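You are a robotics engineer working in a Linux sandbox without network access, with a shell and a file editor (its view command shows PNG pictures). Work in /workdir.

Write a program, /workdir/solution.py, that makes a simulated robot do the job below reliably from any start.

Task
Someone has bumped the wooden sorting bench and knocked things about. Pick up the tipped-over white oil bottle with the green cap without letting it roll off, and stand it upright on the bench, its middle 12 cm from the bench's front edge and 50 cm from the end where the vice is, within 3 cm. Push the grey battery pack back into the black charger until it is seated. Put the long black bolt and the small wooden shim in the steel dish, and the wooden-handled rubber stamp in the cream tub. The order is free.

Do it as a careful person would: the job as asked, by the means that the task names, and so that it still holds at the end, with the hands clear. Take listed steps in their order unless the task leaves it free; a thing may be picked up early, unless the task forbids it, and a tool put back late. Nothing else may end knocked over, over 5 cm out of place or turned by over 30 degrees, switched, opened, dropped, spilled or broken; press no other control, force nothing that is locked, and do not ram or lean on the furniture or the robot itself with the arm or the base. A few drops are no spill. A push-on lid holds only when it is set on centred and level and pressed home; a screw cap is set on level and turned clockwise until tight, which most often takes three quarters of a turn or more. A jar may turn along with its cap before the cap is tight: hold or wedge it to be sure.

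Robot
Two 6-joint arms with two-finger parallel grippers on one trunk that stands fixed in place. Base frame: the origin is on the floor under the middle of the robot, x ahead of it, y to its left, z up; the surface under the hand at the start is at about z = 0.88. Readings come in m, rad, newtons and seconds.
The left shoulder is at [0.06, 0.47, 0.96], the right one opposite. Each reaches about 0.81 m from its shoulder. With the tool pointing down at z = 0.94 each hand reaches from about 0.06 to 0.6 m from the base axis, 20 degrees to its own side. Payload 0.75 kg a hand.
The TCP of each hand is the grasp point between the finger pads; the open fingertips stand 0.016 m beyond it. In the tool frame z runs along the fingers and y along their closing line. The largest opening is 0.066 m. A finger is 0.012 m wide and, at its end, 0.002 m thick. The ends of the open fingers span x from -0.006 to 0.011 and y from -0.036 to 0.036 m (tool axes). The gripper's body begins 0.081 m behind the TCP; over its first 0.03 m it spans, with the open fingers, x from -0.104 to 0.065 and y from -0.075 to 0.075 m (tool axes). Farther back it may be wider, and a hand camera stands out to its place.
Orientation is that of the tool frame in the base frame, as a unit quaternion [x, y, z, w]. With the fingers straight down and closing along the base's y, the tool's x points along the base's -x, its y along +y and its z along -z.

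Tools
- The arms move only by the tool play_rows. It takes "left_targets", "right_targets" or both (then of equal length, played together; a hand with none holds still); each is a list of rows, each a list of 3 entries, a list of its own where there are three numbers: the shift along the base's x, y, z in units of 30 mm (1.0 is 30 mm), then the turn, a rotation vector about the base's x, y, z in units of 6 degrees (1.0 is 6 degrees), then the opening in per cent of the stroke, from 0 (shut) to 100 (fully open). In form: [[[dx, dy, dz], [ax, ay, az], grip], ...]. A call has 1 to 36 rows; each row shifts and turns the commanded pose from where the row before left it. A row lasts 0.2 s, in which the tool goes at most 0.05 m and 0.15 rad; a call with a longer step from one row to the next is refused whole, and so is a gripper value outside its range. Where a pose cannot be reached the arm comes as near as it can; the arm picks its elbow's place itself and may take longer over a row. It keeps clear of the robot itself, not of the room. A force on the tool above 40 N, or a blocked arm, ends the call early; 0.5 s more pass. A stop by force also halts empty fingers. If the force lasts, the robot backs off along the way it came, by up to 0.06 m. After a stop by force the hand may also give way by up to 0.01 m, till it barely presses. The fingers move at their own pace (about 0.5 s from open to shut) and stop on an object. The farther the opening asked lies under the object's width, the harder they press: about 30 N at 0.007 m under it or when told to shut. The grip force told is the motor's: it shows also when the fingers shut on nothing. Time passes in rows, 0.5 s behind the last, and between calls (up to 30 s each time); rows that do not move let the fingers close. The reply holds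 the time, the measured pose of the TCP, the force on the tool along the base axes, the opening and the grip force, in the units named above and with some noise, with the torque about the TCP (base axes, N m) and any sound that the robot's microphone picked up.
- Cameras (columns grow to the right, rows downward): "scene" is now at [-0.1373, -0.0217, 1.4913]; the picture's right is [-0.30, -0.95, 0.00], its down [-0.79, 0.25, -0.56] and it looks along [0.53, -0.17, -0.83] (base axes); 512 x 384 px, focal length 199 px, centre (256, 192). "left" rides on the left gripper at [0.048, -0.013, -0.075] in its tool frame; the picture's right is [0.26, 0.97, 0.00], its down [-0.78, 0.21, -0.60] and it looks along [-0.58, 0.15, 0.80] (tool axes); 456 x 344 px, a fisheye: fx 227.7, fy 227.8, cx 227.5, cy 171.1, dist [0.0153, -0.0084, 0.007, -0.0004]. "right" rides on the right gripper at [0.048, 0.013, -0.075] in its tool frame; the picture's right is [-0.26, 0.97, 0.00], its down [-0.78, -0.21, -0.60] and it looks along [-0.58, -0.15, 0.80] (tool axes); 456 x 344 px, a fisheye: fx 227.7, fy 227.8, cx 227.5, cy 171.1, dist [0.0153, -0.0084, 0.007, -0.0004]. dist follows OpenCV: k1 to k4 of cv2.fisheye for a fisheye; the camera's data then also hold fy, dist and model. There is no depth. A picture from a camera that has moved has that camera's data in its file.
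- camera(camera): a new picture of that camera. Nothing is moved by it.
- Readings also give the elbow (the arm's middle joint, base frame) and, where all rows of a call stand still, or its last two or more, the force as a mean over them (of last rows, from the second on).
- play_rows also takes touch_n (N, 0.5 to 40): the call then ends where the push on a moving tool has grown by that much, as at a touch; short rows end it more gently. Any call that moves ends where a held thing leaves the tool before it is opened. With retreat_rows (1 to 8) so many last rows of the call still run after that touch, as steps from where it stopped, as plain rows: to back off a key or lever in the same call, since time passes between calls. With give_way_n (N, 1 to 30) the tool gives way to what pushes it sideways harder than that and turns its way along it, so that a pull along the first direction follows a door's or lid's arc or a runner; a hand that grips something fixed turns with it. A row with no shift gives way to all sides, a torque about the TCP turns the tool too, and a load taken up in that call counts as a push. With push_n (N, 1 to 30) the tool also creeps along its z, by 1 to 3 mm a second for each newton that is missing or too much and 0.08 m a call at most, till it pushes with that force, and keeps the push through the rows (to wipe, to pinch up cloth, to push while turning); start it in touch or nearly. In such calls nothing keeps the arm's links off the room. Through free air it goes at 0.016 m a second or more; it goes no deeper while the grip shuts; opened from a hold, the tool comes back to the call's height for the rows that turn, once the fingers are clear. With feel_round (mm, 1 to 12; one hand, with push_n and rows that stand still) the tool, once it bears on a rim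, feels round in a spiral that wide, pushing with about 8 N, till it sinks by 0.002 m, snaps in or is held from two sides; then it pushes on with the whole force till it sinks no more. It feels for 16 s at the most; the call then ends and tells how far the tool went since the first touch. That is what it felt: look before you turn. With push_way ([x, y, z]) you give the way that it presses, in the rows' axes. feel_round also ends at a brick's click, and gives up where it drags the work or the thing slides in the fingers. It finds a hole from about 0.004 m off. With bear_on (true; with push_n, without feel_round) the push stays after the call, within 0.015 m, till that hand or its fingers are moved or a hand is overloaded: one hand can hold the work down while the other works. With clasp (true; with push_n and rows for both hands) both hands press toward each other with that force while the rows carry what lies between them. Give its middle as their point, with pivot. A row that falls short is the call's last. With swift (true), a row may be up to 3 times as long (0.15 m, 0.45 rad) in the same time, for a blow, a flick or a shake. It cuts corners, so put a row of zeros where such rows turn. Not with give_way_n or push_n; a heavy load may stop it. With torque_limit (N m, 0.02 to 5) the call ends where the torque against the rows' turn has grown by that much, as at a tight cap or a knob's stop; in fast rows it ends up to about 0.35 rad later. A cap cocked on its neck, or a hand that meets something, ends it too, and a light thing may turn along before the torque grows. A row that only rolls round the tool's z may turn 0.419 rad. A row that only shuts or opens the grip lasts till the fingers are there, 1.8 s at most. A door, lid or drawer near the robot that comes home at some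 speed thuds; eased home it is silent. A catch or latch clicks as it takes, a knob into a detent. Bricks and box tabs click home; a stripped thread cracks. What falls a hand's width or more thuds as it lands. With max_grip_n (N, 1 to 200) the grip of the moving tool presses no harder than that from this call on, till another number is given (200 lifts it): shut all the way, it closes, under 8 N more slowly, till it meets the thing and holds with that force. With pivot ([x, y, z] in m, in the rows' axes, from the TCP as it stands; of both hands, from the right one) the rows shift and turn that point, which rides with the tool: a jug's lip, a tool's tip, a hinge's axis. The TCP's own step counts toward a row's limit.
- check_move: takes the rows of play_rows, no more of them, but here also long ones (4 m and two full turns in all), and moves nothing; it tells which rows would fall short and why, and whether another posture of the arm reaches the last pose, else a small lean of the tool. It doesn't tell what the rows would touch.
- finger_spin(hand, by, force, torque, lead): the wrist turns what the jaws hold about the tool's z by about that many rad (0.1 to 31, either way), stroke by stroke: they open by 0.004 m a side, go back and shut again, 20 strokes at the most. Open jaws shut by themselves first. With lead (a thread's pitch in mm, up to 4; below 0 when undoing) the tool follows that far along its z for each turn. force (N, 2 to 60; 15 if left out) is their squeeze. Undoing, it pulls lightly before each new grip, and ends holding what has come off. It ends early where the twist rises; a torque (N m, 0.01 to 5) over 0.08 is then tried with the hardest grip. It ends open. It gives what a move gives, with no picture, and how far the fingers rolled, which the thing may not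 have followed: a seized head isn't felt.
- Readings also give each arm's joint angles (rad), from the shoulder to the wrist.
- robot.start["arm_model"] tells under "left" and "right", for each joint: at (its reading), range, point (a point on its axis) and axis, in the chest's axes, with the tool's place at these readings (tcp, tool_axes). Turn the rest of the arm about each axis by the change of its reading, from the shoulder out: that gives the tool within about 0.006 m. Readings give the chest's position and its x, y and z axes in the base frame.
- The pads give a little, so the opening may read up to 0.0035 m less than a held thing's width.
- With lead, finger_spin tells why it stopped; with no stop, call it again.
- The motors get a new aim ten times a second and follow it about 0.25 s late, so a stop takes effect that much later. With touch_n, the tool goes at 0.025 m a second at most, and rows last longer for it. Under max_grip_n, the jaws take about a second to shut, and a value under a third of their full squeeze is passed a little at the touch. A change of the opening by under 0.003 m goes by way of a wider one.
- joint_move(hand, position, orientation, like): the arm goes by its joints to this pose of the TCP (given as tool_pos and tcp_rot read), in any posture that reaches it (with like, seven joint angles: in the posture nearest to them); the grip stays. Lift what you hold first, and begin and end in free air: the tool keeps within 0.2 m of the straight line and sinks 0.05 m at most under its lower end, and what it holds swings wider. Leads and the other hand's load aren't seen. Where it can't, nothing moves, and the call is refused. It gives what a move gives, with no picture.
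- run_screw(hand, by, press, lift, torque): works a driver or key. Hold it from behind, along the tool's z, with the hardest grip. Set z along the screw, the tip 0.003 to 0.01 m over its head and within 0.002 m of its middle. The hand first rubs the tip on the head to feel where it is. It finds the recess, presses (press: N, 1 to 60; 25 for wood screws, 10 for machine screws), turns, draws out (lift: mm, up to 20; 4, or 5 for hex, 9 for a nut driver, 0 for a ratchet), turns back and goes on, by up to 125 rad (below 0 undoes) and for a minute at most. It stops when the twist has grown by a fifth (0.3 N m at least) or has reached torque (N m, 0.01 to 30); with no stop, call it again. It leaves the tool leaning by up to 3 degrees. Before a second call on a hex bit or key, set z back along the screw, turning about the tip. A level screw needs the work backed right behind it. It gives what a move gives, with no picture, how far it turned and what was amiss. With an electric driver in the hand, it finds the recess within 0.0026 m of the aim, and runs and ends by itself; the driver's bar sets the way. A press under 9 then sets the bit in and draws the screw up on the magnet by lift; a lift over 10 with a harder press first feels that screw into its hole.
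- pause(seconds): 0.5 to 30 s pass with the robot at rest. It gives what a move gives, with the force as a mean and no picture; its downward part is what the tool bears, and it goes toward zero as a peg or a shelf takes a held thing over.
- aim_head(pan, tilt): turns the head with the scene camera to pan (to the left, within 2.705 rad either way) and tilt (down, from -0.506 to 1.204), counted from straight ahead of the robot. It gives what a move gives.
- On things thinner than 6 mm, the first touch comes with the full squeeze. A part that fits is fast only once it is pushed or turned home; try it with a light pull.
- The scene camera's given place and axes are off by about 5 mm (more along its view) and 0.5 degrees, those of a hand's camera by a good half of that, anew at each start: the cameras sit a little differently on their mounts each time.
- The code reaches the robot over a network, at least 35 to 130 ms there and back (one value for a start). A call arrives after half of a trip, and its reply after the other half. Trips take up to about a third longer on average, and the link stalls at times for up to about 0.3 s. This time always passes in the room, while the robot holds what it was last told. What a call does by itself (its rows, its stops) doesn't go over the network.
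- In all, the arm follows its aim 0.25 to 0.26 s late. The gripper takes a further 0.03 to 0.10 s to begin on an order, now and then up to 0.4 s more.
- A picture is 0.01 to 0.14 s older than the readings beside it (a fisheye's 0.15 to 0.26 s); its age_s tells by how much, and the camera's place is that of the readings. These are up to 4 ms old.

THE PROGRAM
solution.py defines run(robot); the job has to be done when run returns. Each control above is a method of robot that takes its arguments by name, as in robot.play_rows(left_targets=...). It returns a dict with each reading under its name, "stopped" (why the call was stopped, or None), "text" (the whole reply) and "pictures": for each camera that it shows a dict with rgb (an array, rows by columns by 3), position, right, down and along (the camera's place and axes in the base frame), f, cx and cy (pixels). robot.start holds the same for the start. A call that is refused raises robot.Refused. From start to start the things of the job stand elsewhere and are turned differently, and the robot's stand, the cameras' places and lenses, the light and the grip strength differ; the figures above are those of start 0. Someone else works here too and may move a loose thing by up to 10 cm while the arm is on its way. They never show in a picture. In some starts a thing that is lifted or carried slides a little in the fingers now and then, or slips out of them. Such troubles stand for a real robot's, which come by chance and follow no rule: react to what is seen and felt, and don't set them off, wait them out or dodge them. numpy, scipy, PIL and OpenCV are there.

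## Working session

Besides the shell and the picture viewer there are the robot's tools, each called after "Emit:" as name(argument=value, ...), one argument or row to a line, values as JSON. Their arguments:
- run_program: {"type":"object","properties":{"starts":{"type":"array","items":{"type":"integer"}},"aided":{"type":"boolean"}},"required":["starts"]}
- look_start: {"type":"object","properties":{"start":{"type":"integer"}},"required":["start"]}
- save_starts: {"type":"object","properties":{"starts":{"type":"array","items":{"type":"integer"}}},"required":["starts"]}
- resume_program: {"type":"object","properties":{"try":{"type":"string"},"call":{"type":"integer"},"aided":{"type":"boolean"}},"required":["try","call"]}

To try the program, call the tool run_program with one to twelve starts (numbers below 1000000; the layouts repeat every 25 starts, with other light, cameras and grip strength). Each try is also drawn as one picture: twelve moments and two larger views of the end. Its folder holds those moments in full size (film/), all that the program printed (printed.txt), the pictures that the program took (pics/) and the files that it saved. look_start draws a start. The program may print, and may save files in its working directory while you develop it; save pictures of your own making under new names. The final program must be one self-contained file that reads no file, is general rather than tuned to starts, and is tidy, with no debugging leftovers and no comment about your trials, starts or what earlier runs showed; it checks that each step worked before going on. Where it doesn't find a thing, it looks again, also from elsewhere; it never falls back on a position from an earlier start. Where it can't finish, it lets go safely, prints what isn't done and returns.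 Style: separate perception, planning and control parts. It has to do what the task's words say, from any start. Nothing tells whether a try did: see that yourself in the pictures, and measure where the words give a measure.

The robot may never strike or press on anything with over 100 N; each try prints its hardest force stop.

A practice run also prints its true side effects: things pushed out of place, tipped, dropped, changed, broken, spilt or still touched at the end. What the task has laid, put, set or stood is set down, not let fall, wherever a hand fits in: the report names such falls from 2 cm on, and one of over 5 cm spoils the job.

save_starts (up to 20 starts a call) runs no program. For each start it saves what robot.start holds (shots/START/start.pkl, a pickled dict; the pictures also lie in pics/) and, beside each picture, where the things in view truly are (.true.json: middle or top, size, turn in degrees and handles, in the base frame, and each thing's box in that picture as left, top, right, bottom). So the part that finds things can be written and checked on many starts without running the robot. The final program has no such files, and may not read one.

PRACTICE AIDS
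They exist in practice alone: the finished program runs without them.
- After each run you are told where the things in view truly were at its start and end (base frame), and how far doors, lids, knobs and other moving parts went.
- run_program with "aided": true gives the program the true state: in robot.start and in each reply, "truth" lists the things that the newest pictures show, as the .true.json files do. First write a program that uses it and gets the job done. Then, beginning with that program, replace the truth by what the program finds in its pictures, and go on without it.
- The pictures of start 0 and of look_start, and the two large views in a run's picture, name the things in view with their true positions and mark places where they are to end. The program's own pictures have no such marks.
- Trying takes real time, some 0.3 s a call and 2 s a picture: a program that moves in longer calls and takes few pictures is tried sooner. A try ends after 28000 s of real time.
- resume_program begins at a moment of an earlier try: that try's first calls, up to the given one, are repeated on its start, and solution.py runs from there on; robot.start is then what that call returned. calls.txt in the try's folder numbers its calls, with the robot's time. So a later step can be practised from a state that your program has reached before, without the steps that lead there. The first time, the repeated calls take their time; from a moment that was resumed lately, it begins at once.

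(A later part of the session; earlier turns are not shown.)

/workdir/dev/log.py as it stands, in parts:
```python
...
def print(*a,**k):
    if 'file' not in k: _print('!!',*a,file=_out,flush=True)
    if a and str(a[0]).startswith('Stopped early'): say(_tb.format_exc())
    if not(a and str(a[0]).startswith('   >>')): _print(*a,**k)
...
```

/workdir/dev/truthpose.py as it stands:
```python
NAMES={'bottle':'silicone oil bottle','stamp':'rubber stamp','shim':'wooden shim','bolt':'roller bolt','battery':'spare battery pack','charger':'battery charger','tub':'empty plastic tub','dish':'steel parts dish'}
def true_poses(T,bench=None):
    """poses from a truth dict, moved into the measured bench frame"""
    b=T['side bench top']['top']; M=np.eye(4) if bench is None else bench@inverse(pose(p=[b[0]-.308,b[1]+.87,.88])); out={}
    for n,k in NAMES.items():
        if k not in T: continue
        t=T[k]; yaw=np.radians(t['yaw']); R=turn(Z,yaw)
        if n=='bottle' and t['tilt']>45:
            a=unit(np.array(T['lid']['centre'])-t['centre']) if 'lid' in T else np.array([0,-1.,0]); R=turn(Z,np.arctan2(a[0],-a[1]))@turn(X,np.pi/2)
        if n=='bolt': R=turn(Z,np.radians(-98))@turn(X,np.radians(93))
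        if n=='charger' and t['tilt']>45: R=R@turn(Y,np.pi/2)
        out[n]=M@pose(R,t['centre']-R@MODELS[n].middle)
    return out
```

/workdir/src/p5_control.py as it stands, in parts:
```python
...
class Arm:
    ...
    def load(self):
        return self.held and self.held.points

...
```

```bash
cd /workdir; cat -n src/p6_job.py
```

```text
     1	# ======================================================================================
     2	# The job
     3	# ======================================================================================
     4	
     5	BENCH_MIDDLE = np.array([0.25, -0.5, 0])
     6	
     7	
     8	class Task:
     9	    """Bringing one thing to where it belongs; target names the thing that takes it, if there is one."""
    10	
    11	    def __init__(self, text, name, target=None):
    12	        self.text, self.name, self.target = text, name, target
    13	        self.tries = 0
    14	
    15	    def seen(self, world):
    16	        return all(name in world.poses for name in (self.name, self.target) if name)
    17	
    18	
    19	class PutIn(Task):
    20	    def goals(self, world):
    21	        return goals_inside(world, self.name, self.target)
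    22	
    23	    def done(self, world):
    24	        return world.holds(self.target, self.name)
    25	
    26	
    27	class Stand(Task):
    28	    SPOT = np.array([0.12, -0.50, 0])
    29	
    30	    def goals(self, world):
    31	        return goals_standing(world, self.name, apply(world.bench, self.SPOT))
    32	
    33	    def done(self, world):
    34	        off = world.middle(self.name) - apply(world.bench, self.SPOT)
    35	        return world.poses[self.name][Z, Z] > 0.99 and length(off[:2]) < 0.023
    36	
    37	
    38	class Seat(Task):
    39	    def goals(self, world):
    40	        return goals_seated(world, self.name, self.target)
    41	
    42	    def done(self, world):
    43	        place = inverse(world.poses[self.target]) @ world.poses[self.name]
    44	        return place[Z, Z] > 0.98 and length(place[:2, 3] - SEAT[:2]) < 5 * MM and place[Z, 3] < SEAT[Z] + 2.5 * MM
    45	
    46	
    47	class Worker:
    48	    """Looks, plans and moves, step by step, and checks each step before the next."""
    49	
    50	    GOOD_PLAN, MOST_TRIES, MOST_STEPS = 4.5, 8, 45
    51	
    52	    def __init__(self, robot):
    53	        self.robot, self.rng = robot, np.random.default_rng(1)
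    54	        self.arms = {side: Arm(robot, side) for side in ('left', 'right')}
    55	        self.kinematics = [arm.kin for arm in self.arms.values()]
    56	        self.calibration = Calibration(self.kinematics)
    57	        self.world = self.tracker = None
    58	
    59	    # Moving about
    60	
    61	    def floor(self):
    62	        """How high to keep over the bench: missing things may stand anywhere."""
    63	        return max([2 * MODELS[name].half[Z] for name in self.world.lost], default=0.0)
    64	
    65	    def travel(self, arm, q, floor=0.0):
    66	        path, room = route(self.world, arm.kin, arm.q, q, arm.gap, arm.load, max(floor, self.floor()))
    67	        if room < 3 * MM:
    68	            raise Setback('there is no free way')
    69	        arm.correction = np.zeros(6)
    70	        arm.follow(path, 0.022 if arm.held else 0.035)
    71	
    72	    def rise(self, arm, height, way=UP):
    73	        arm.follow(raised(arm.kin, arm.q, np.linspace(0, height, 6)[1:], way))
    74	
    75	    def descend(self, arm, goal, short, way=UP):
    76	        """From above a pose of the tool, come down until it is a little short of it."""
    77	        height = max((arm.tool - goal)[:3, 3] @ way, short)
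    78	        path = raised(arm.kin, arm.posture(goal), np.linspace(height, short, 6), way)
    79	        arm.follow(path, 0.01)
    80	
    81	    def park(self, arm):
    82	        rest = arm.kin.joints(pose(attitude(0.9 * arm.kin.sign, 0), [0.2, 0.66 * arm.kin.sign, 1.16]))
    83	        if np.abs(arm.q - rest).max() > 0.2:
    84	            if self.world:
    85	                self.travel(arm, rest, 0.13)
    86	            else:
    87	                arm.follow(np.linspace(arm.q, rest, 20), 0.04)
    88	
    89	    def employ(self, side):
    90	        """An arm to work with; the other one gets out of the way."""
    91	        self.park(self.arms['left' if side == 'right' else 'right'])
    92	        return self.arms[side]
    93	
    94	    # Looking
    95	
    96	    def look(self, arm, focus=None):
    97	        view = arm.picture()
    98	        if arm.held:
    99	            arm.held = fit_held(arm.held, view, self.world.bodies())
   100	            view.hide(arm.load)
   101	        self.calibration.register(view)
   102	        arm.correction = difference(view.tool, arm.kin.tool(arm.q))
   103	        self.tracker.watch(view, focus)
   104	        return view
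   105	
   106	    def tour(self, arm, postures, floor, look):
   107	        """Pictures from those of the postures that the arm gets to."""
   108	        views = []
   109	        for q in postures:
   110	            try:
   111	                self.travel(arm, q, floor)
   112	                views.append(look(arm))
   113	            except Setback as setback:
   114	                self.check_hold(arm)
   115	                print(f'A look is left out: {setback}.')
   116	        return views
   117	
   118	    def sweep(self, look):
   119	        """Pictures of the whole bench with both hands."""
   120	        views = []
   121	        for side, count in (('left', 9), ('right', 11)):
   122	            arm = self.employ(side)
   123	            arm.set_opening(MAX_GAP)
   124	            views += self.tour(arm, survey_postures(self.world, arm, count, self.rng), 0.12, look)
   125	        return views
   126	
   127	    def survey(self):
   128	        """Find the bench, calibrate the arms and find the things."""
   129	        for arm in self.arms.values():
   130	            self.park(arm)
   131	        for pan, tilt in ((-0.05, 0.8), (0.15, 0.9), (-0.25, 0.7)):
   132	            self.robot.aim_head(pan=pan, tilt=tilt)
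   133	            rough = rough_bench(self.robot.camera(camera='scene')['pictures']['scene'])
   134	            if rough is not None:
   135	                break
   136	        else:
   137	            raise Setback('the bench is not in sight')
   138	        self.world, views = World(rough), []
   139	        for _ in range(3):
   140	            views += self.sweep(Arm.picture)
   141	            bench = measure_bench(views, rough) if self.calibration.solve(views) > 0.6 else None
   142	            if bench is not None:
   143	                break
   144	        else:
   145	            raise Setback('the edges of the bench cannot be measured')
   146	        self.world = World(bench)
   147	        self.world.lost = dict.fromkeys(MODELS, apply(bench, BENCH_MIDDLE))
   148	        self.tracker = Tracker(self.world)
   149	        self.tracker.search(views)
   150	
   151	    def nearest_arm(self, point):
   152	        busy = [arm for arm in self.arms.values() if arm.held]
   153	        return busy[0] if busy else self.employ(min(self.kinematics, key=lambda kin: length(kin.shoulder - point)).side)
   154	
   155	    def seek(self):
   156	        """Find what is missing: first round where it was, then, with free hands, on the whole bench."""
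   157	        for name in list(self.world.lost):
   158	            if name in self.world.lost:
   159	                around = self.world.lost[name] * [1, 1, 0] + BENCH_Z * UP
   160	                arm = self.nearest_arm(around)
   161	                if not arm.held:
   162	                    arm.set_opening(MAX_GAP)
   163	                postures = lookouts(self.world, arm, around + disc(0.1, 0.033), name, 4, self.floor(), self.rng)
   164	                views = self.tour(arm, postures, 0.0, self.look)
   165	                if views:
   166	                    self.tracker.search(views, around)
   167	        if any(arm.held for arm in self.arms.values()):
   168	            return
   169	        for _ in range(2):
   170	            if self.world.lost:
   171	                self.tracker.search(self.sweep(self.look))
   172	        self.world.lost.clear()
   173	
   174	    def look_at(self, arm, name, count, focus=None):
   175	        """Pictures of a thing from close by and from several sides."""
   176	        points = apply(self.world.poses[name], thinned(MODELS[name].hull, 0.025))
   177	        postures = lookouts(self.world, arm, points, name, count, 0.03, self.rng)
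   178	        return self.tour(arm, postures, 0.03, lambda arm: self.look(arm, focus))
   179	
   180	    def inspect(self, arm, name, count=2):
   181	        """Measure a thing with an empty hand's camera."""
   182	        arm.set_opening(MAX_GAP)
   183	        views = self.look_at(arm, name, count)
   184	        if views and name in self.world.poses:
   185	            self.tracker.confirm(name, views)
   186	        self.check_world()
   187	
   188	    def check_world(self):
   189	        if self.world.lost:
   190	            raise Setback('the ' + ' and the '.join(self.world.lost) + ' is not where it was')
   191	
   192	    def check_hold(self, arm):
   193	        if arm.held and arm.gap < 0.3 * arm.held.width:
   194	            name = arm.held.name
   195	            self.tracker.lose(name, apply(arm.tool, arm.load.mean(0)))
   196	            arm.held = None
   197	            raise Setback(f'the {name} is no longer between the fingers')
   198	
   199	    # Handling
   200	
   201	    def pick(self, arm, plan):
   202	        name, planned = plan.held.name, self.world.poses[plan.held.name]
   203	
   204	        def grasp():
   205	            self.look(arm, name)
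   206	            self.check_world()
   207	            if MODELS[name].apart(planned, self.world.poses[name]) > 5 * MM:
   208	                raise Setback(f'the {name} has moved')
   209	            return self.world.poses[name] @ inverse(plan.held.place)
   210	
   211	        arm.set_opening(plan.opening)
   212	        self.travel(arm, raised(arm.kin, arm.kin.joints(planned @ inverse(plan.held.place)), HOVER))
   213	        self.descend(arm, grasp(), 4 * MM)
   214	        goal = grasp()
   215	        arm.settle(shifted(goal, 3 * MM * UP), tolerance=1.5 * MM)
   216	        arm.step_to(goal, contact=True)
   217	        arm.set_opening(0.0)
   218	        if not max(plan.held.width - 5 * MM, MM) < arm.gap < plan.held.width + 3 * MM:
   219	            gap = arm.gap
   220	            arm.set_opening(plan.opening)
   221	            raise Setback(f'the fingers shut to {gap / MM:.0f} mm on the {name}')
   222	        off = difference(inverse(arm.tool) @ self.world.poses[name], plan.held.place)
   223	        arm.held = replace(plan.held, place=nudged(plan.held.place, off * [1, 0, 1, 0, 0, 0]))
   224	        self.tracker.forget(name)
   225	        self.rise(arm, 0.022)
   226	        self.look(arm)
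   227	
   228	    def carry(self, arm, make_goals, target):
   229	        """Bring the held thing over the best of its goals as the pictures now show them; returns goals and pose."""
   230	        near, target_shown = None, target is None
   231	        for _ in range(10):
   232	            self.check_hold(arm)
   233	            self.seek()
   234	            if target and target not in self.world.poses:
   235	                raise Setback(f'the {target} is not found')
   236	            goals = make_goals(self.world)
   237	            plan = plan_release(self.world, arm.kin, arm.held, goals, near=near)
   238	            if plan is None:
   239	                raise Setback(f'there is no way to put the {arm.held.name} there')
   240	            near = arm.kin.joints(plan.goal @ inverse(arm.held.place))
   241	            above = raised(arm.kin, near, goals.rise, goals.way)
   242	            off = difference(arm.kin.tool(above), arm.tool)
   243	            if length(off[:3]) < 0.008 and length(off[3:]) < 0.08:
   244	                return goals, plan.goal
   245	            self.travel(arm, above)
   246	            view = self.look(arm, target)
   247	            if not target_shown and target in self.world.poses:
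   248	                target_shown = True
   249	                if sight_value(MODELS[target], self.world.poses[target], view, self.world.bodies([target])) < 0.2:
   250	                    self.look_at(arm, target, 1, target)
   251	        raise Setback('the hand does not come to rest over the place')
   252	
   253	    def release(self, arm, height, way=UP):
   254	        self.check_hold(arm)
   255	        held, arm.held = arm.held, None
   256	        self.tracker.note(held.name, arm.tool @ held.place)
   257	        arm.set_opening(max(held.width, arm.gap) + RELEASE_MARGIN)
   258	        self.rise(arm, max(height, HOVER), way)
   259	
   260	    def set_down(self, arm, make_goals, target=None):
   261	        for _ in range(3):
   262	            goals, place = self.carry(arm, make_goals, target)
   263	            held, goal = arm.held, place @ inverse(arm.held.place)
   264	            self.descend(arm, goal, 4 * MM)
   265	            if not target:
   266	                self.look(arm)
   267	            if MODELS[held.name].apart(held.place, arm.held.place) < 4 * MM:
   268	                break
   269	            self.rise(arm, goals.rise)
   270	        else:
   271	            raise Setback(f'the {held.name} keeps shifting in the fingers')
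   272	        arm.settle(shifted(goal, 3 * MM * UP), tolerance=2 * MM)
   273	        arm.step_to(shifted(goal, -MM * UP), contact=True)
   274	        self.release(arm, goals.rise)
   275	        if not target:
   276	            self.tracker.note(held.name, place)
   277	
   278	    def enter_socket(self, arm, charger, seat):
   279	        """Try the held thing's foot on the socket, each time at the likeliest place left, until it goes in."""
   280	        offsets = disc(7 * MM, 0.5 * MM)
   281	        chances = np.exp(-length(offsets) / (2 * MM))
   282	        for _ in range(16):
   283	            self.look(arm, charger)
   284	            self.check_world()
   285	            socket, foot = self.world.poses[charger] @ seat, arm.held.place[:3, 3]
   286	
   287	            def over(height):
   288	                return socket @ pose(p=offsets[np.argmax(chances)] + (SOCKET_DEPTH + height) * UP) @ inverse(arm.held.place)
   289	
   290	            arm.settle(over(4 * MM), foot, 0.7 * MM)
   291	            arm.step_to(over(-2 * MM), foot, contact=True)
   292	            touched = apply(inverse(socket) @ arm.tool, foot)
   293	            for depth in (7 * MM, 12 * MM):
   294	                arm.step_to(over(-depth), foot, contact=True)
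   295	            landed = apply(inverse(socket) @ arm.tool, foot)
   296	            print('   >> probe', (offsets[np.argmax(chances)] / MM)[:2], (touched / MM).round(1), (landed / MM).round(1))
   297	            if landed[Z] < SOCKET_DEPTH - 6 * MM:
   298	                return socket @ pose(p=landed * [1, 1, 0]) @ inverse(arm.held.place)
   299	            arm.follow([arm.posture(over(7 * MM))], 0.005)
   300	            for tried in (touched, landed):
   301	                chances *= 1 - 0.55 * np.exp(-(length(offsets - tried * [1, 1, 0]) / (1.4 * MM)) ** 2)
   302	        raise Setback('the socket is not felt where it is seen')
   303	
   304	    def seat(self, arm, task):
   305	        goals, place = self.carry(arm, task.goals, task.target)
   306	        self.descend(arm, place @ inverse(arm.held.place), SOCKET_DEPTH + 7 * MM, goals.way)
   307	        goal = self.enter_socket(arm, task.target, inverse(self.world.poses[task.target]) @ place)
   308	        snaps = arm.snaps
   309	        for beyond in (-7, 4, 12, 20, 30):
   310	            arm.follow([arm.posture(shifted(goal, -beyond * MM * goals.way))], 0.006, contact=True)
   311	            if beyond > 0 and arm.snaps > snaps:
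   312	                break
   313	        arm.relax()
   314	        self.release(arm, HOVER, goals.way)
   315	
   316	    # Choosing and doing the tasks
   317	
   318	    def plan(self, task):
   319	        """The best way to do a task, and whether it only leads to a spot from which to take the thing up again."""
   320	        goals = task.goals(self.world)
   321	        if not len(goals.costs):
   322	            return None, False
   323	        direct = plan_transfer(self.world, self.kinematics, task.name, goals)
   324	        if direct and direct.cost < self.GOOD_PLAN:
   325	            return direct, False
   326	        relay = plan_relay(self.world, self.kinematics, task.name, goals, direct.cost - 2 if direct else np.inf, self.rng)
   327	        return relay or direct, relay is not None
   328	
   329	    def choose(self, tasks):
   330	        """The first task with a good plan, or else the one with the best."""
   331	        best = None, None, None
   332	        for task in tasks:
   333	            plan, relay = self.plan(task)
   334	            if plan and (best[1] is None or plan.cost < best[1].cost):
   335	                best = task, plan, relay
   336	            if plan and (plan.cost < self.GOOD_PLAN or tight_only(self.world, plan)):
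   337	                return task, plan, relay
   338	        return best
   339	
   340	    def attempt(self, task, plan, relay):
   341	        arm = self.employ(plan.kin.side)
   342	        if task.target and not relay:
   343	            self.inspect(arm, task.target, 3 if isinstance(task, Seat) else 2)
   344	        self.inspect(arm, task.name)
   345	        plan, relay = self.plan(task)
   346	        if plan is None:
   347	            raise Setback('no grasp leads there')
   348	        arm = self.employ(plan.kin.side)
   349	        self.pick(arm, plan)
   350	        if relay:
   351	            self.set_down(arm, lambda world: goals_near(world, task.name, plan.goal))
   352	            return
   353	        if isinstance(task, Seat):
   354	            self.seat(arm, task)
   355	        else:
   356	            self.set_down(arm, task.goals, task.target)
   357	        self.inspect(arm, task.name)
   358	
   359	    def lift_clear(self, arm):
   360	        low = BENCH_Z + 0.11 - arm.tool[Z, 3]
   361	        if low > 0.01:
   362	            self.rise(arm, min(low, HOVER))
   363	
   364	    def put_aside(self, arm):
   365	        """Set what is held on a free spot; failing that, lower it onto what lies below and let go."""
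   366	        name, here = arm.held.name, arm.tool[:3, 3]
   367	        try:
   368	            self.set_down(arm, lambda world: goals_free(world, name, here))
   369	        except Setback:
   370	            self.check_hold(arm)
   371	            if arm.held:
   372	                path = raised(arm.kin, arm.q, np.arange(0, -0.3, -3 * MM))
   373	                free = self.world.room(arm.kin, np.nan_to_num(path), arm.gap, arm.load) > 0
   374	                arm.follow(path[:max(np.argmin(free & (arm.kin.freedom(path) > -0.08)), 1)], contact=True)
   375	                self.release(arm, HOVER)
   376	
   377	    def free_hands(self):
   378	        """Lift the hands clear and put down what they hold."""
   379	        for arm in self.arms.values():
   380	            for _ in range(3):
   381	                try:
   382	                    self.check_hold(arm)
   383	                    self.lift_clear(arm)
   384	                    if arm.held:
   385	                        self.put_aside(arm)
   386	                    break
   387	                except Setback as setback:
   388	                    print(f'While freeing the {arm.side} hand: {setback}.')
   389	
   390	    def step(self, tasks):
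   391	        """Find what is missing and make one attempt at a task; returns whether there was one to make."""
   392	        if any(arm.held for arm in self.arms.values()):
   393	            raise Setback('a hand is not free yet')
   394	        self.seek()
   395	        left = [task for task in tasks if task.tries < self.MOST_TRIES and task.seen(self.world) and not task.done(self.world)]
   396	        task, plan, relay = self.choose(left)
   397	        if task:
   398	            task.tries += 1
   399	            self.attempt(task, plan, relay)
   400	        return task is not None
   401	
   402	    def work(self, tasks):
   403	        self.survey()
   404	        last_looks = 1
   405	        for _ in range(self.MOST_STEPS):
   406	            try:
   407	                if not self.step(tasks):
   408	                    unseen = [name for name in MODELS if name not in self.world.poses]
   409	                    if not (unseen and last_looks):
   410	                        return
   411	                    last_looks -= 1
   412	                    self.world.lost = dict.fromkeys(unseen, apply(self.world.bench, BENCH_MIDDLE))
   413	            except Setback as setback:
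   414	                print(f'Starting the step afresh: {setback}.')
   415	                self.free_hands()
   416	
   417	    def withdraw(self):
   418	        self.free_hands()
   419	        for arm in self.arms.values():
   420	            try:
   421	                self.park(arm)
   422	            except Setback as setback:
   423	                print(f'The {arm.side} hand stays where it is: {setback}.')
   424	
   425	
   426	def run(robot):
   427	    tasks = [PutIn('the bolt in the dish', 'bolt', 'dish'), PutIn('the shim in the dish', 'shim', 'dish'),
   428	             PutIn('the stamp in the tub', 'stamp', 'tub'), Seat('the battery seated in the charger', 'battery', 'charger'),
   429	             Stand('the bottle upright at its place', 'bottle')]
   430	    worker = Worker(robot)
   431	    try:
   432	        worker.work(tasks)
   433	    except Exception as trouble:
   434	        print(f'Stopped early: {trouble!r}.')
   435	    worker.withdraw()
   436	    for task in tasks:
   437	        if not (worker.world and task.seen(worker.world) and task.done(worker.world)):
   438	            print(f'Not done: {task.text}.')
```

```bash
cd /workdir; cat src/p5_control.py; cat dev/log.py; cat dev/t_plan.py
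```

```text
# ======================================================================================
# Control
# ======================================================================================


class Setback(Exception):
    """A step cannot go on as planned; the message tells what was seen or felt."""


class Arm:
    """Moves one arm along paths of joint readings, works its fingers and takes its pictures.

    Friction leaves each joint a dead band round its aim, and weight shifts that band. The arm leads each joint by
    half the band in the way that it is to turn, takes the lead back on arrival and learns the rest from the readings.
    """

    ROW_SHIFT, ROW_TURN, ROWS_PER_CALL = 0.03, np.radians(6), 36
    STRETCHED = 0.8

    def __init__(self, robot, side):
        self.robot, self.side = robot, side
        self.kin = Kinematics(side, robot.start)
        self.lens = Camera(robot.start['pictures'][side], np.eye(4))
        self.wood_rgb = WOOD_RGB
        self.opening, self.held = MAX_GAP, None
        self.correction, self.snaps = np.zeros(6), 0
        self._note(robot.start)
        self.aim, self.aim_known = self.q.copy(), np.ones(6, bool)

    def _note(self, reply):
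        self.reply = reply
        self.q = self.kin.read(reply)
        self.gap = max(reply[self.side + '_finger_gap'], 0.0)
        self.snaps += any(line.startswith('heard') and ('snap' in line or 'click' in line) for line in reply['text'].splitlines())

    @property
    def tool(self):
        """Where the tool is, by the readings and the latest picture."""
        return nudged(self.kin.tool(self.q), self.correction)

    @property
    def load(self):
        return self.held and self.held.points

    def posture(self, goal):
        return self.kin.joints(nudged(goal, -self.correction), LONGEST_REACH)

    def _aim_for(self, q, lead):
        """The aim that leaves the joints at q; lead is 1 for one that turns up, -1 down and 0 for one at rest."""
        elbow, wrist, tool = self.kin.links(q)
        out, forearm, lever = length((wrist + tool[:3, 3])[:2] / 2), unit(wrist - elbow), np.cross(UP, tool[:3, Z])
        sag = [0, 3.19 * out - 0.12, 0.37, 0.51 * lever @ forearm, 0.31 * lever @ unit(np.cross(forearm, tool[:3, Z])), 0]
        return q + np.radians(lead * [0.14, 0.32 + 1.6 * out, 0.49, 0.13, 0.21, 0.24] - sag)

    def play(self, steps):
        """Play steps of the commanded pose; returns why the robot stopped, or None."""
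        grip = float(np.clip(100 * self.opening / MAX_GAP, 0, 100))
        rows = [[(s[:3] / self.ROW_SHIFT).tolist(), (s[3:] / self.ROW_TURN).tolist(), grip] for s in steps]
        for i in range(0, len(rows), self.ROWS_PER_CALL):
            try:
                self._note(self.robot.play_rows(**{self.side + '_targets': rows[i:i + self.ROWS_PER_CALL]}))
                trouble = self.reply['stopped']
            except self.robot.Refused as refusal:
                trouble = str(refusal)
            if trouble:
                self.aim, self.aim_known = self.q.copy(), np.zeros(6, bool)
                return trouble
        return None

    def _timed(self, path, pace):
        """The path cut into rows that start and end gently and go at most pace each."""
        places = self.kin.nominal(path)
        steps = difference(places[1:], places[:-1])
        cost = np.max([length(steps[:, :3]), 0.3 * length(steps[:, 3:]), 0.4 * np.abs(np.diff(path[:, 2]))], 0)
        way = np.r_[0, np.cumsum(cost + 1e-9)]
        count = int(way[-1] / pace) + 1
        speed = np.r_[1, np.full(count, 2), 1] if count > 1 else np.ones(1)
        marks = np.r_[0, np.cumsum(speed)] / speed.sum() * way[-1]
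        return np.stack([np.interp(marks, way, joint) for joint in path.T], -1)

    def _drive(self, path, pace):
        """Play a path once; returns why the robot stopped, or None, and the joints' leads at the end."""
        path = self._timed(np.vstack([self.q, path]), pace)
        lead, aims = np.zeros(6), [self.aim]
        for a, b in zip(path, path[1:]):
            lead = np.clip(lead + (b - a) / 0.001, -1, 1)
            aim = self._aim_for(b, lead)
            step = difference(self.kin.nominal(aim), self.kin.nominal(aims[-1]))
            parts = int(max(length(step[:3]) / 0.045, length(step[3:]) / 0.135)) + 1
            aims += list(np.linspace(aims[-1], aim, parts + 1)[1:])
        self.aim = self._aim_for(path[-1], np.zeros(6))
        places = self.kin.nominal(np.array(aims + aims[-1:] * 2 + [self.aim]))
        return self.play(difference(places[1:], places[:-1])), lead

    def follow(self, path, pace=0.012, contact=False):
        """Go along a path of joint readings. With contact the arm is expected to be held up on the way.

        In a nearly straight arm the shoulder's friction alone reads as a force that stops it, so there it goes on.
        """
        path, start = np.asarray(path), self.q
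        if not np.isfinite(path).all():
            raise Setback('the arm cannot reach there')
        for _ in range(4):
            stopped, lead = self._drive(path, pace)
            if not stopped or contact or 'force on the tool' not in stopped or self.q[2] > self.STRETCHED:
                break
            path = path[min(np.argmin(length(path - self.q)) + 1, len(path) - 1):]
        if stopped:
            raise Setback('the arm stopped: ' + stopped)
        if not contact:
            miss, driven = self.q - path[-1], np.abs(lead) > 0.99
            trust = np.where(self.aim_known & (np.abs(miss) < 0.015), 0.5, 1.0)
            self.aim = self.aim + miss * trust * driven
            self.aim_known |= driven & (np.ptp(np.vstack([start, path]), axis=0) > 0.03)

    def step_to(self, goal, point=Gripper.PAD, contact=False):
        """One small move to a pose, minding a point of the tool most.

        The shoulder sticks hardest, so the other joints do it wherever that leans the tool only a little.
        """
        offset, weights = pose(p=point), np.array([1 / 0.3 / MM] * 3 + [1 / 0.01] * 3)
        miss = difference(goal @ offset, self.tool @ offset)
        here = self.kin.tool(self.q) @ offset
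        slope = difference(self.kin.tool(self.q + 1e-5 * np.eye(6)) @ offset, here).T / 1e-5
        step = np.linalg.lstsq(slope * weights[:, None] * [1, 0, 1, 1, 1, 1], miss * weights, rcond=1e-6)[0]
        goal_q = self.q + step if length(miss[3:] - slope[3:] @ step) < 0.02 else self.posture(goal)
        if not self.kin.freedom(goal_q) > -0.08:
            raise Setback('the arm cannot reach there')
        self.follow([goal_q], contact=contact)

    def settle(self, goal, point=Gripper.PAD, tolerance=1.0 * MM, tries=4):
        """Close in on a nearby pose until a point of the tool is within the tolerance."""
        for _ in range(tries):
            miss = difference(goal @ pose(p=point), self.tool @ pose(p=point))
            if length(miss[:3]) < tolerance and length(miss[3:]) < 0.025:
                return
            self.step_to(goal, point)

    def relax(self):
        """Stop pushing, and stay where the arm is."""
        self.follow([self.q], contact=True)

    def set_opening(self, opening):
        opening = min(opening, MAX_GAP)
        if abs(opening - self.opening) > MM:
            self.opening = opening
            self.play(np.zeros((1, 6)))

    def picture(self):
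        picture = self.robot.camera(camera=self.side)['pictures'][self.side]
        view = View(picture, self.kin, self.q, self.gap, self.wood_rgb)
        self.wood_rgb = 0.7 * self.wood_rgb + 0.3 * view.wood_rgb
        return view
import pickle as _pickle, time as _time, traceback as _tb
LOG=[]; VIEWS=[]; TRUTH={}; _out=open('trace.txt','w'); _T0=_time.time(); CALLS=[0]
def say(*a):
    print(*a,file=_out,flush=True)
class _Robot:
    def __init__(s,r): s._r=r; s.t=0
    def __getattr__(s,k):
        f=getattr(s._r,k)
        if k in('start','Refused'): return f
        def g(**kw):
            r=f(**kw); CALLS[0]+=1; s.t=r.get('t',s.t)
            if 'truth' in r and k=='camera': TRUTH.update({t['name']:t for t in r['truth']}); s.truth=r['truth']
            extra=[l for l in r['text'].split('\n') if l and not any(l.startswith(p) for p in('t:','left_','right_','chest','head','left j','right j'))] if k!='camera' else []
            extra=[e[:60] for e in extra if not e.startswith(('stops so far','stopped in'))]
            if r.get('stopped') or extra: say('   <%d %s> %s | %s'%(CALLS[0],k,r.get('stopped'),extra))
            return r
        return g
def _wrap():
    f0=Arm.follow; p0=Arm.picture
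    def follow(self,path,*a,**k):
        b=dict(kind='follow',side=self.side,q0=self.q.copy(),aim0=self.aim.copy(),path=np.atleast_2d(path).copy(),k=k,held=self.held and self.held.name)
        try: return f0(self,path,*a,**k)
        finally:
            b.update(q=self.q.copy(),aim=self.aim.copy(),call=CALLS[0],reply={k:v for k,v in self.reply.items() if k not in('pictures','text','arm_model','truth')}); LOG.append(b)
    def picture(self):
        v=p0(self); VIEWS.append(v); LOG.append(dict(kind='pic',side=self.side,q=v.q.copy(),gap=v.gap,rgb=v.rgb,t=self.reply['t'],call=CALLS[0],truth=getattr(self.robot,'truth',None),held0=self.held and (self.held.name,self.held.place,self.held.width))); return v
    Arm.follow=follow; Arm.picture=picture
    def traced(cls,name,show=None):
        f=getattr(cls,name)
        def g(self,*a,**k):
            say('[%d t=%.0f] %s'%(CALLS[0],RB.t,name),*[x for x in a if isinstance(x,str)],*[x.side for x in a if isinstance(x,Arm)])
            r=f(self,*a,**k)
            if show: show(self,r,*a)
            return r
        setattr(cls,name,g)
    for n in('survey','inspect','pick','carry','release','free_hands','seat','put_aside'): traced(Worker,n)
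    def plan(self,r,task):
        p,relay=r
        if p:
            a=self.world.poses[task.name]@inverse(p.held.place); b=p.goal@inverse(p.held.place)
            say('   plan',task.name,p.kin.side,'RELAY'*relay,'cost %.1f tilt %.0f %.0f q2 %.2f %.2f open %.0f'%(p.cost,np.degrees(np.arccos(-a[2,2])),np.degrees(np.arccos(-b[2,2])),p.kin.joints(a)[2],p.kin.joints(b)[2],p.opening*1e3))
        else: say('   plan',task.name,'NONE')
    traced(Worker,'plan',plan)
    l0=Worker.look
    def look(self,arm,focus=None):
        before=dict(self.world.poses); h=arm.held; v=l0(self,arm,focus); L=[l for l in LOG if l['kind']=='pic'][-1]
        L.update(poses=dict(self.world.poses),focus=focus,held=arm.held and (arm.held.name,arm.held.place,arm.held.width))
        s='   look #%d corr %s'%(len(VIEWS)-1,(arm.correction*1e3).round(1))
        for n,p in before.items():
            if n not in self.world.poses: s+=' LOST '+n
            elif self.world.poses[n] is not p: s+=' %s %.1f (%.2f)'%(n,MODELS[n].apart(p,self.world.poses[n])*1e3,agreement(MODELS[n],self.world.poses[n],[v],self.world.bodies([n])))
            elif n==focus: s+=' %s unchanged'%n
        say(s); return v
    Worker.look=look
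    h0=fit_held
    def fh(held,view,others):
        r=h0(held,view,others); m=pose(p=MODELS[held.name].middle); say('   held',held.name,'score %.2f'%agreement(MODELS[held.name],view.tool@r.place,[view],others),'' if r is held else ('SLID',(difference(r.place@m,held.place@m)*1e3).round(1).tolist()),'gap %.1f'%(view.gap*1e3)); return r
    globals()['fit_held']=fh
    c0=Tracker.confirm
    def confirm(self,name,views):
        p=self.world.poses[name]; c0(self,name,views); w=self.world
        say('   confirm',name,'LOST' if name in w.lost else '%.1f mm score %.2f'%(MODELS[name].apart(p,w.poses[name])*1e3,agreement(MODELS[name],w.poses[name],views,w.bodies([name]))))
    Tracker.confirm=confirm
    s0=Tracker.search
    def search(self,views,around=None):
        lost=list(self.world.lost); s0(self,views,around); w=self.world
        say('   search',len(views),around is None,{n:None if n in w.lost else (w.middle(n).round(3).tolist(),round(agreement(MODELS[n],w.poses[n],best_views(MODELS[n],w.poses[n],views,w.bodies([n]),7),w.bodies([n])),2)) for n in lost})
    Tracker.search=search
    w0=Worker.__init__
    def init(self,robot): w0(self,robot); globals()['WORKER']=self
    Worker.__init__=init
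np.set_printoptions(suppress=True,linewidth=200)
_wrap(); _run=run; _print=print
def print(*a,**k):
    if 'file' not in k: _print('!!',*a,file=_out,flush=True)
    if a and str(a[0]).startswith('Stopped early'): say(_tb.format_exc())
    if not(a and str(a[0]).startswith('   >>')): _print(*a,**k)
def run(robot):
    global RB
    RB=_Robot(robot)
    try: _run(RB)
    except BaseException: say(_tb.format_exc()); raise
    finally:
        for l,v in zip([l for l in LOG if l['kind']=='pic'],VIEWS): l['pose']=v.pose; l['error']=v.kin.error
        say('calls',CALLS[0],'pics',len(VIEWS),'real %.0f'%(_time.time()-_T0),'t',RB.t)
        _pickle.dump(dict(start=robot.start,log=LOG,TT=TRUTH,bench=WORKER.world and WORKER.world.bench,poses=WORKER.world and WORKER.world.poses),open('log.pkl','wb'))
exec(open('/workdir/dev/lib.py').read()); use('p0','p1','p2','p3','p4'); exec(open('dev/truthpose.py').read())
FIT=pickle.load(open('tmp/colours.pkl','rb'))[1]
for run in sys.argv[1:]:
    run='007_start'+run; D=loadrun(run); K={h:Kinematics(h,D['start']) for h in ('right','left')}
    for l in D['log']:
        if l['kind']=='pic': K[l['side']].error=l['error']
    W=World(D['bench']); W.poses=dict(FIT[run]); rng=np.random.default_rng(0); print(run)
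    for n,g in (('bolt',lambda:goals_inside(W,'bolt','dish')),('shim',lambda:goals_inside(W,'shim','dish')),('stamp',lambda:goals_inside(W,'stamp','tub')),('battery',lambda:goals_seated(W,'battery','charger')),('bottle',lambda:goals_standing(W,'bottle',apply(W.bench,[.12,-.5,0])))):
        for leg in range(2):
            t=time.time(); G=g(); p=plan_transfer(W,K.values(),n,G); t1=time.time()-t; r=None
            if leg==0 and (p is None or p.cost>5): r=plan_relay(W,K.values(),n,G,np.inf if p is None else p.cost-1.5,rng)
            s='' if p is None else 'direct %.1f '%p.cost
            p=r or p
            if p is None: print('   ',n,'NONE',len(G.costs),'%.1f'%(time.time()-t)); break
            a=W.poses[n]@inverse(p.held.place); b=p.goal@inverse(p.held.place); qa,qb=p.kin.joints(a),p.kin.joints(b)
            print('   ',n,len(G.costs),'RELAY '+s if r else '',p.kin.side,'cost %.1f tilt %.0f %.0f q2 %.2f %.2f'%(p.cost,np.degrees(np.arccos(-a[2,2])),np.degrees(np.arccos(-b[2,2])),qa[2],qb[2]),'low %.0f'%((apply(p.goal,MODELS[n].hull)[:,2].min()-.88)*1e3),'room %.0f %.0f'%(1e3*W.room(p.kin,qa,p.opening,floor=-.06)[0],1e3*W.changed(n,None).room(p.kin,qb,p.held.width+.012,floor=-.06)[0]),'t %.1f %.1f'%(t1,time.time()-t),flush=True)
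            W.poses[n]=p.goal
            if not r: break
```

```bash
cd /workdir; ls shots/4 shots/4/pics; python3 - <<'E'
import json
for s in (4,10,29,35,0):
    d=json.load(open(f'shots/{s}/pics/000_scene.true.json'))
    L=d if isinstance(d,list) else d.get('things',d)
    for t in L:
        if 'charger' in t['name'] or 'battery' in t['name']: print(s,t)
E
cat src/p3b_fit.py
```

```text
shots/4:
pics
start.pkl

shots/4/pics:
000_left.json
000_left.png
000_left.true.json
000_right.json
000_right.png
000_right.true.json
000_scene.json
000_scene.png
000_scene.true.json
4 {'name': 'battery charger', 'centre': [0.67, -0.393, 0.92], 'size': [0.08, 0.125, 0.048], 'yaw': 67.0, 'tilt': 90, 'foot_top_z': [0.88, 0.96], 'box': [282, 77, 299, 114]}
4 {'name': 'spare battery pack', 'centre': [0.29, -0.07, 0.907], 'size': [0.05, 0.045, 0.054], 'yaw': -90.0, 'tilt': 0, 'foot_top_z': [0.88, 0.933], 'box': [221, 182, 240, 203]}
4 {'name': 'battery charger cord', 'centre': [0.659, -0.282, 0.916], 'corners': [[0.717, -0.247, 0.898], [0.717, -0.247, 0.898], [0.615, -0.35, 0.924], [0.62, -0.354, 0.92]], 'top_z': 0.945, 'box': [250, 98, 286, 106]}
10 {'name': 'battery charger', 'centre': [0.688, -0.333, 0.92], 'size': [0.08, 0.125, 0.048], 'yaw': 63.0, 'tilt': 90, 'foot_top_z': [0.88, 0.96], 'box': [296, 173, 312, 199]}
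10 {'name': 'spare battery pack', 'centre': [0.34, -0.02, 0.907], 'size': [0.05, 0.045, 0.054], 'yaw': -90.0, 'tilt': 0, 'foot_top_z': [0.88, 0.933], 'box': [240, 240, 255, 257]}
29 {'name': 'battery charger', 'centre': [0.67, -0.394, 0.92], 'size': [0.08, 0.125, 0.048], 'yaw': 67.0, 'tilt': 90, 'foot_top_z': [0.88, 0.96], 'box': [286, 131, 299, 157]}
29 {'name': 'spare battery pack', 'centre': [0.29, -0.07, 0.907], 'size': [0.05, 0.045, 0.054], 'yaw': -90.0, 'tilt': 0, 'foot_top_z': [0.88, 0.933], 'box': [238, 206, 253, 222]}
29 {'name': 'battery charger cord', 'centre': [0.659, -0.282, 0.916], 'corners': [[0.717, -0.248, 0.898], [0.717, -0.248, 0.898], [0.615, -0.35, 0.924], [0.62, -0.354, 0.92]], 'top_z': 0.945, 'box': [263, 145, 289, 152]}
35 {'name': 'battery charger', 'centre': [0.688, -0.333, 0.92], 'size': [0.08, 0.125, 0.048], 'yaw': 63.0, 'tilt': 90, 'foot_top_z': [0.88, 0.96], 'box': [308, 134, 328, 162]}
0 {'name': 'battery charger', 'centre': [0.589, -0.253, 0.904], 'size': [0.08, 0.125, 0.048], 'yaw': -64.0, 'tilt': 0, 'foot_top_z': [0.88, 0.928], 'box': [243, 112, 274, 139]}
0 {'name': 'spare battery pack', 'centre': [0.29, -0.07, 0.907], 'size': [0.05, 0.045, 0.054], 'yaw': -90.0, 'tilt': 0, 'foot_top_z': [0.88, 0.933], 'box': [227, 176, 242, 192]}
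0 {'name': 'battery charger plug', 'centre': [0.727, -0.25, 0.942], 'size': [0.036, 0.04, 0.043], 'yaw': -90.0, 'tilt': 90, 'foot_top_z': [0.922, 0.962], 'box': [246, 97, 254, 110]}
# ======================================================================================
# Perception: finding the things
# ======================================================================================


def unhidden(points, eye, bodies):
    """Which points the eye sees past the given (shape, pose) bodies."""
    ways, far, seen = unit(eye - points), length(eye - points), np.ones(len(points), bool)
    for shape, place in bodies:
        middle, radius = apply(place, shape.middle), length(shape.half)
        along = ((middle - points) * ways).sum(-1)
        near = np.flatnonzero(seen & (length(points + np.clip(along, 0, far)[:, None] * ways - middle) < radius))
        if len(near):
            steps = along[near, None] + np.arange(-radius, radius, max(2.5 * MM, radius / 30))
            sight = points[near, None] + steps[..., None] * ways[near, None]
            between = (steps > 2 * MM) & (steps < far[near, None])
            seen[near] = ~(between & (shape.distance(apply(inverse(place), sight)) < -0.4 * MM)).any(1)
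    return seen


def shown(view, points, bodies):
    visible = (sample(view.clear, view.project(points)) > 0) & (points[:, Z] > BENCH_Z - 2 * MM)
    visible[visible] = unhidden(points[visible], view.position, bodies)
    return visible


@dataclass
class Outline:
    """Pieces of a model's edges in one view: where, which way across them, and the materials before and behind."""
    points: np.ndarray
    across: np.ndarray
    pixels: np.ndarray
    materials: np.ndarray

    @classmethod
    def of(cls, model, place, view, others):
        sight = unit(apply(inverse(place), view.position) - model.edge_points)
        facing = np.einsum('eij,ej->ei', model.edge_normals, sight)
        rim = (facing[:, 0] > 0) != (facing[:, 1] > 0)
        pick = np.flatnonzero(rim | (model.edge_marked & (facing.min(1) > 0.2)))
        rim, sight, facing, materials = rim[pick], sight[pick], facing[pick], model.edge_materials[pick]
        across = np.cross(model.edge_ways[pick], sight)
        outward = np.where(rim[:, None], model.edge_normals[pick].sum(1), np.diff(model.edge_inward[pick], axis=1)[:, 0])
        across *= np.sign((across * outward).sum(-1))[:, None]
        materials[rim, 0], materials[rim, 1] = materials[rim, facing[rim].argmax(1)], OTHER
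        points = apply(place, model.edge_points[pick])
        pixels = length(across) / length(points - view.position) * view.focal[0]
        keep = shown(view, points, [(model, place)] + others) & (pixels > 0.2)
        return cls(points[keep], unit(across[keep]) @ place[:3, :3].T, np.minimum(pixels[keep], 5), materials[keep])

    def measure(self, view, reach):
        """How far across each piece the picture's edge lies, how marked it is (0 to 1), and a pixel's size."""
        pixel = length(self.points - view.position) / view.focal[0]
        half = int(np.clip(reach / pixel.mean(), 2, 24)) + 4
        steps = np.arange(-half, half + 1)
        spots = view.project(self.points[:, None] + (steps * pixel[:, None])[..., None] * self.across[:, None])
        rgb = sample(view.levelled, spots)
        contrast = length(rgb[:, 2:] - rgb[:, :-2])[:, 2:-2]
        sharp = contrast / (contrast + 10 + 0.08 * length(rgb[:, 3:-3]))
        likeness = view.likeness(spots[:, :, None], self.materials[:, None])
        change = likeness[..., 0] - likeness[..., 1]
        before, behind = change[:, :-6] + change[:, 1:-5], change[:, 5:-1] + change[:, 6:]
        same = (self.materials[:, :1] == self.materials[:, 1:]) | (self.materials[:, :1] == OTHER)
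        fitting = np.where(same, 0.4, 0.2 * likeness[:, 1:-5, 0] + 0.8 * np.clip((before - behind) / 2, 0, 1))
        clear = sample(view.clear, spots) > 0
        crest = (contrast[:, 1:-1] >= contrast[:, :-2]) & (contrast[:, 1:-1] > contrast[:, 2:])
        marked = (sharp * (0.05 + fitting) * clear[:, :-6] * clear[:, 6:])[:, 1:-1] * crest
        best = np.argmax(marked * np.exp(-0.5 * (steps[4:-4] / (half - 3)) ** 2), 1)
        rows = np.arange(len(best))
        fine = np.clip(peak(contrast[rows, best + np.arange(3)[:, None]]), -0.5, 0.5)
        return (steps[4:-4][best] + fine) * pixel, marked[rows, best], pixel


def refine(model, place, views, others, stiffness, reaches):
    """Move a model onto its edges in the views. stiffness (6 x 6) ties its middle and axes to the given pose."""
    centred = pose(p=model.middle)
    first = place = place @ centred
    for reach in reaches:
        slopes, misses, spreads, weights = [], [], [], []
        for view in views:
            outline = Outline.of(model, place @ inverse(centred), view, others)
            if len(outline.points) > 3:
                miss, marked, pixel = outline.measure(view, reach)
                weight = np.minimum(marked / 0.35, 1) ** 2 * outline.pixels
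                slopes.append(np.c_[outline.across, np.cross(outline.points - place[:3, 3], outline.across)])
                misses.append(miss), spreads.append(0.5 * pixel + 0.25 * MM)
                weights.append(weight * min(0.1, 25 / outline.pixels.sum()))
        if not slopes:
            break
        slope, miss, spread, weight = map(np.concatenate, (slopes, misses, spreads, weights))
        step, offset = np.zeros(6), difference(place, first)
        for tolerance in np.linspace(reach / 2, reach / 8, 4):
            trust = weight / spread ** 2 / (1 + ((miss - slope @ step) / np.maximum(tolerance, spread)) ** 2) ** 2
            step = np.linalg.solve((slope.T * trust) @ slope + stiffness, (slope.T * trust) @ miss - stiffness @ offset)
        place = nudged(place, step)
    return place @ inverse(centred)


def visible_faces(model, place, view, others, most=250):
    """Points, materials and sizes in pixels of the model's faces that the view shows, and their share of its front."""
    sight = apply(inverse(place), view.position) - model.face_points
    size = model.face_areas * (model.face_normals * sight).sum(-1) / length(sight) ** 3 * view.focal[0] ** 2
    pick = np.flatnonzero((size > 0) & (model.face_materials != OTHER))
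    stride = len(pick) // most + 1
    pick = pick[::stride]
    points = apply(place, model.face_points[pick])
    front = unhidden(points, view.position, [(model, place)])
    keep = front & shown(view, points, others)
    size = size[pick] * stride
    return points[keep], model.face_materials[pick[keep]], size[keep], size[keep].sum() / (size[front].sum() + 1e-9)


def sight_value(model, place, view, others):
    """How much a view tells about a thing at this place: about 1 for the whole of it from 0.2 m."""
    far = length(apply(place, model.middle) - view.position)
    return visible_faces(model, place, view, others, 60)[3] ** 1.5 * min(1.5, (0.2 / far) ** 1.5)


def agreement(model, place, views, others):
    """How well the views bear out a thing at this place, by its colours and its edges on every side, from 0 to 1."""
    colours, sides = np.zeros((2, OTHER)), np.zeros((2, 6))
    for view in views:
        points, materials, size, share = visible_faces(model, place, view, others)
        outline = Outline.of(model, place, view, others)
        if share < 0.1 or len(outline.points) < 4:
            continue
        likeness = view.likeness(view.project(points), materials)
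        colours += [np.bincount(materials, part, OTHER) for part in (likeness * size, size)]
        miss, marked, pixel = outline.measure(view, 2 * MM)
        support = np.clip(marked / 0.24 - 0.35, 0, 1) * np.exp(-0.5 * (miss / (pixel + 0.7 * MM)) ** 2)
        side = np.argmax(outline.across @ np.c_[place[:3, :3], -place[:3, :3]], 1)
        sides += [np.bincount(side, part, 6) for part in (support * outline.pixels, outline.pixels)]
    if not colours[1].any():
        return 0.0
    colour, edges = (np.exp(np.average(np.log((found + 0.1 * sought + 1e-9) / (1.1 * sought + 1e-9)), weights=sought ** 0.5))
                     for found, sought in (colours, sides))
    return float(np.sqrt(colour) * edges)


class Search:
    """Proposes poses for things from the colours that the views agree on, in cells above a part of the bench."""

    CELL, LEVELS = 4 * MM, np.array([4, 11, 19, 28, 38, 50, 64, 85, 112]) * MM
    BORDER = 0.09

    def __init__(self, views, bench, low, high):
        self.bench = bench
        self.x, self.y = (np.arange(a - self.BORDER, b + self.BORDER, self.CELL) for a, b in zip(low, high))
        cells = apply(bench, self._cells(self.x, self.y)).astype(np.float32)
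        self.colours, self.weights = [], []
        for view in views:
            pixels = view.project(cells)
            self.colours.append(view.colours(pixels))
            self.weights.append(sample(view.clear, pixels) / np.float32(0.02 + ((cells - view.position) ** 2).sum(-1)))
        self.total = sum(self.weights) + 2

    def _cells(self, x, y):
        return np.stack(np.broadcast_arrays(x[:, None], y, self.LEVELS[:, None, None]), -1)

    def _template(self, model, place):
        """Weights for the cells round a thing: positive in it, negative in a shell about it."""
        side = np.arange(-22, 23) * self.CELL
        points = apply(inverse(place), self._cells(side, side))
        distance = model.distance(points)
        if model.hollow:
            rim = np.abs(points[..., Z] - 2 * model.half[Z] + 4 * MM) < 7 * MM
            distance = np.where(rim, (points @ model.walls[:, :3].T + model.walls[:, 3]).max(-1), FAR)
        inside, shell = distance < 0.7 * MM, (distance > 4 * MM) & (distance < 14 * MM)
        return inside / max(inside.sum(), 1) - 0.8 * shell / shell.sum()

    def seeds(self, model, count, free):
        """The likeliest poses of a model among those that free accepts."""
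        table = PALETTE.table[[m for m in set(model.face_materials) if m != OTHER]].max(0) / np.float32(255)
        volume = sum(table[colours] * weights for colours, weights in zip(self.colours, self.weights)) / self.total
        shape = [cv2.getOptimalDFTSize(n) for n in volume.shape[1:]]
        spectrum = fft.rfft2(np.float32(volume ** 2), shape)
        first = round(self.BORDER / self.CELL)
        found = []
        for rest in model.rests:
            upright = abs(rest[Z, Z]) > 0.99
            span = 2 * np.pi / (model.symmetry or np.inf) if upright else 2 * np.pi
            for yaw in np.arange(0, span + 1e-9, min(np.pi / 9, 0.012 / model.half.max())):
                place = pose(turn(Z, yaw)) @ rest
                kernel = fft.rfft2(np.float32(self._template(model, place)), shape)
                score = np.roll(fft.irfft2((spectrum * kernel.conj()).sum(0), shape), 22, (0, 1))
                score = score[first:len(self.x) - first, first:len(self.y) - first]
                for i, j in np.argwhere((score == cv2.dilate(score, np.ones((11, 11)))) & (score > 0.5 * score.max())):
                    found.append((score[i, j], self.bench @ shifted(place, [self.x[first + i], self.y[first + j], 0])))
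        seeds = []
        for score, place in sorted(found, key=lambda pair: -pair[0]):
            if all(model.apart(place, seed) > 0.4 * model.half.max() for seed in seeds) and free(place):
                seeds.append(place)
                if len(seeds) == count:
                    break
        return seeds


def best_views(model, place, views, others, count):
    values = np.array([sight_value(model, place, view, others) for view in views])
    return [views[i] for i in np.argsort(-values)[:count] if values[i] > 0.02]


def fitted(model, seeds, views, others, stiffness, accept=None, reaches=(12, 8, 5, 3, 2)):
    """The best of the accepted poses that the seeds lead to, as (agreement, pose)."""
    results = [(0.0, None)]
    for seed in seeds:
        chosen = best_views(model, seed, views, others, 7)
        place = refine(model, seed, chosen, others, stiffness, np.array(reaches) * MM)
        if accept is None or accept(place):
            results.append((agreement(model, place, chosen, others), place))
    return max(results, key=lambda result: result[0])


def lookalikes(model, place):
    """Poses that a fit could have mistaken for this one: slid a little, turned round, or lying on another side."""
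    middle = apply(place, model.middle)
    longest = place[:3, np.argmax(model.half * (np.abs(place[Z, :3]) < 0.7))]
    ways = [longest, -longest] + ([np.cross(UP, longest), np.cross(longest, UP)] if np.ptp(model.half[:2]) < 0.01 else [])
    poses = [shifted(place, 0.018 * way * [1, 1, 0]) for way in ways]
    for rest in model.rests:
        heading = np.arctan2(*(place[:3, :3] @ rest[:3, :3].T)[[Y, X], X])
        turned = [pose(turn(Z, heading + k * np.pi / 2), [*middle[:2], BENCH_Z]) @ rest for k in range(4)]
        poses += [other for other in turned if np.abs(model.distance(apply(inverse(place) @ other, model.hull))).max() < 0.015]
    distinct = [place]
    for other in poses:
        if all(model.apart(other, known) > 0.01 for known in distinct):
            distinct.append(other)
    return distinct[1:]


def identified(model, seeds, views, others, stiffness, accept=None):
    """As fitted, but also tried against the poses that look like the best one."""
    best = fitted(model, seeds, views, others, stiffness, accept)
    for _ in range(3):
        rival = fitted(model, lookalikes(model, best[1]), views, others, stiffness, accept) if best[0] else best
        if rival[0] < best[0] + 0.005:
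            break
        best = rival
    return best
```

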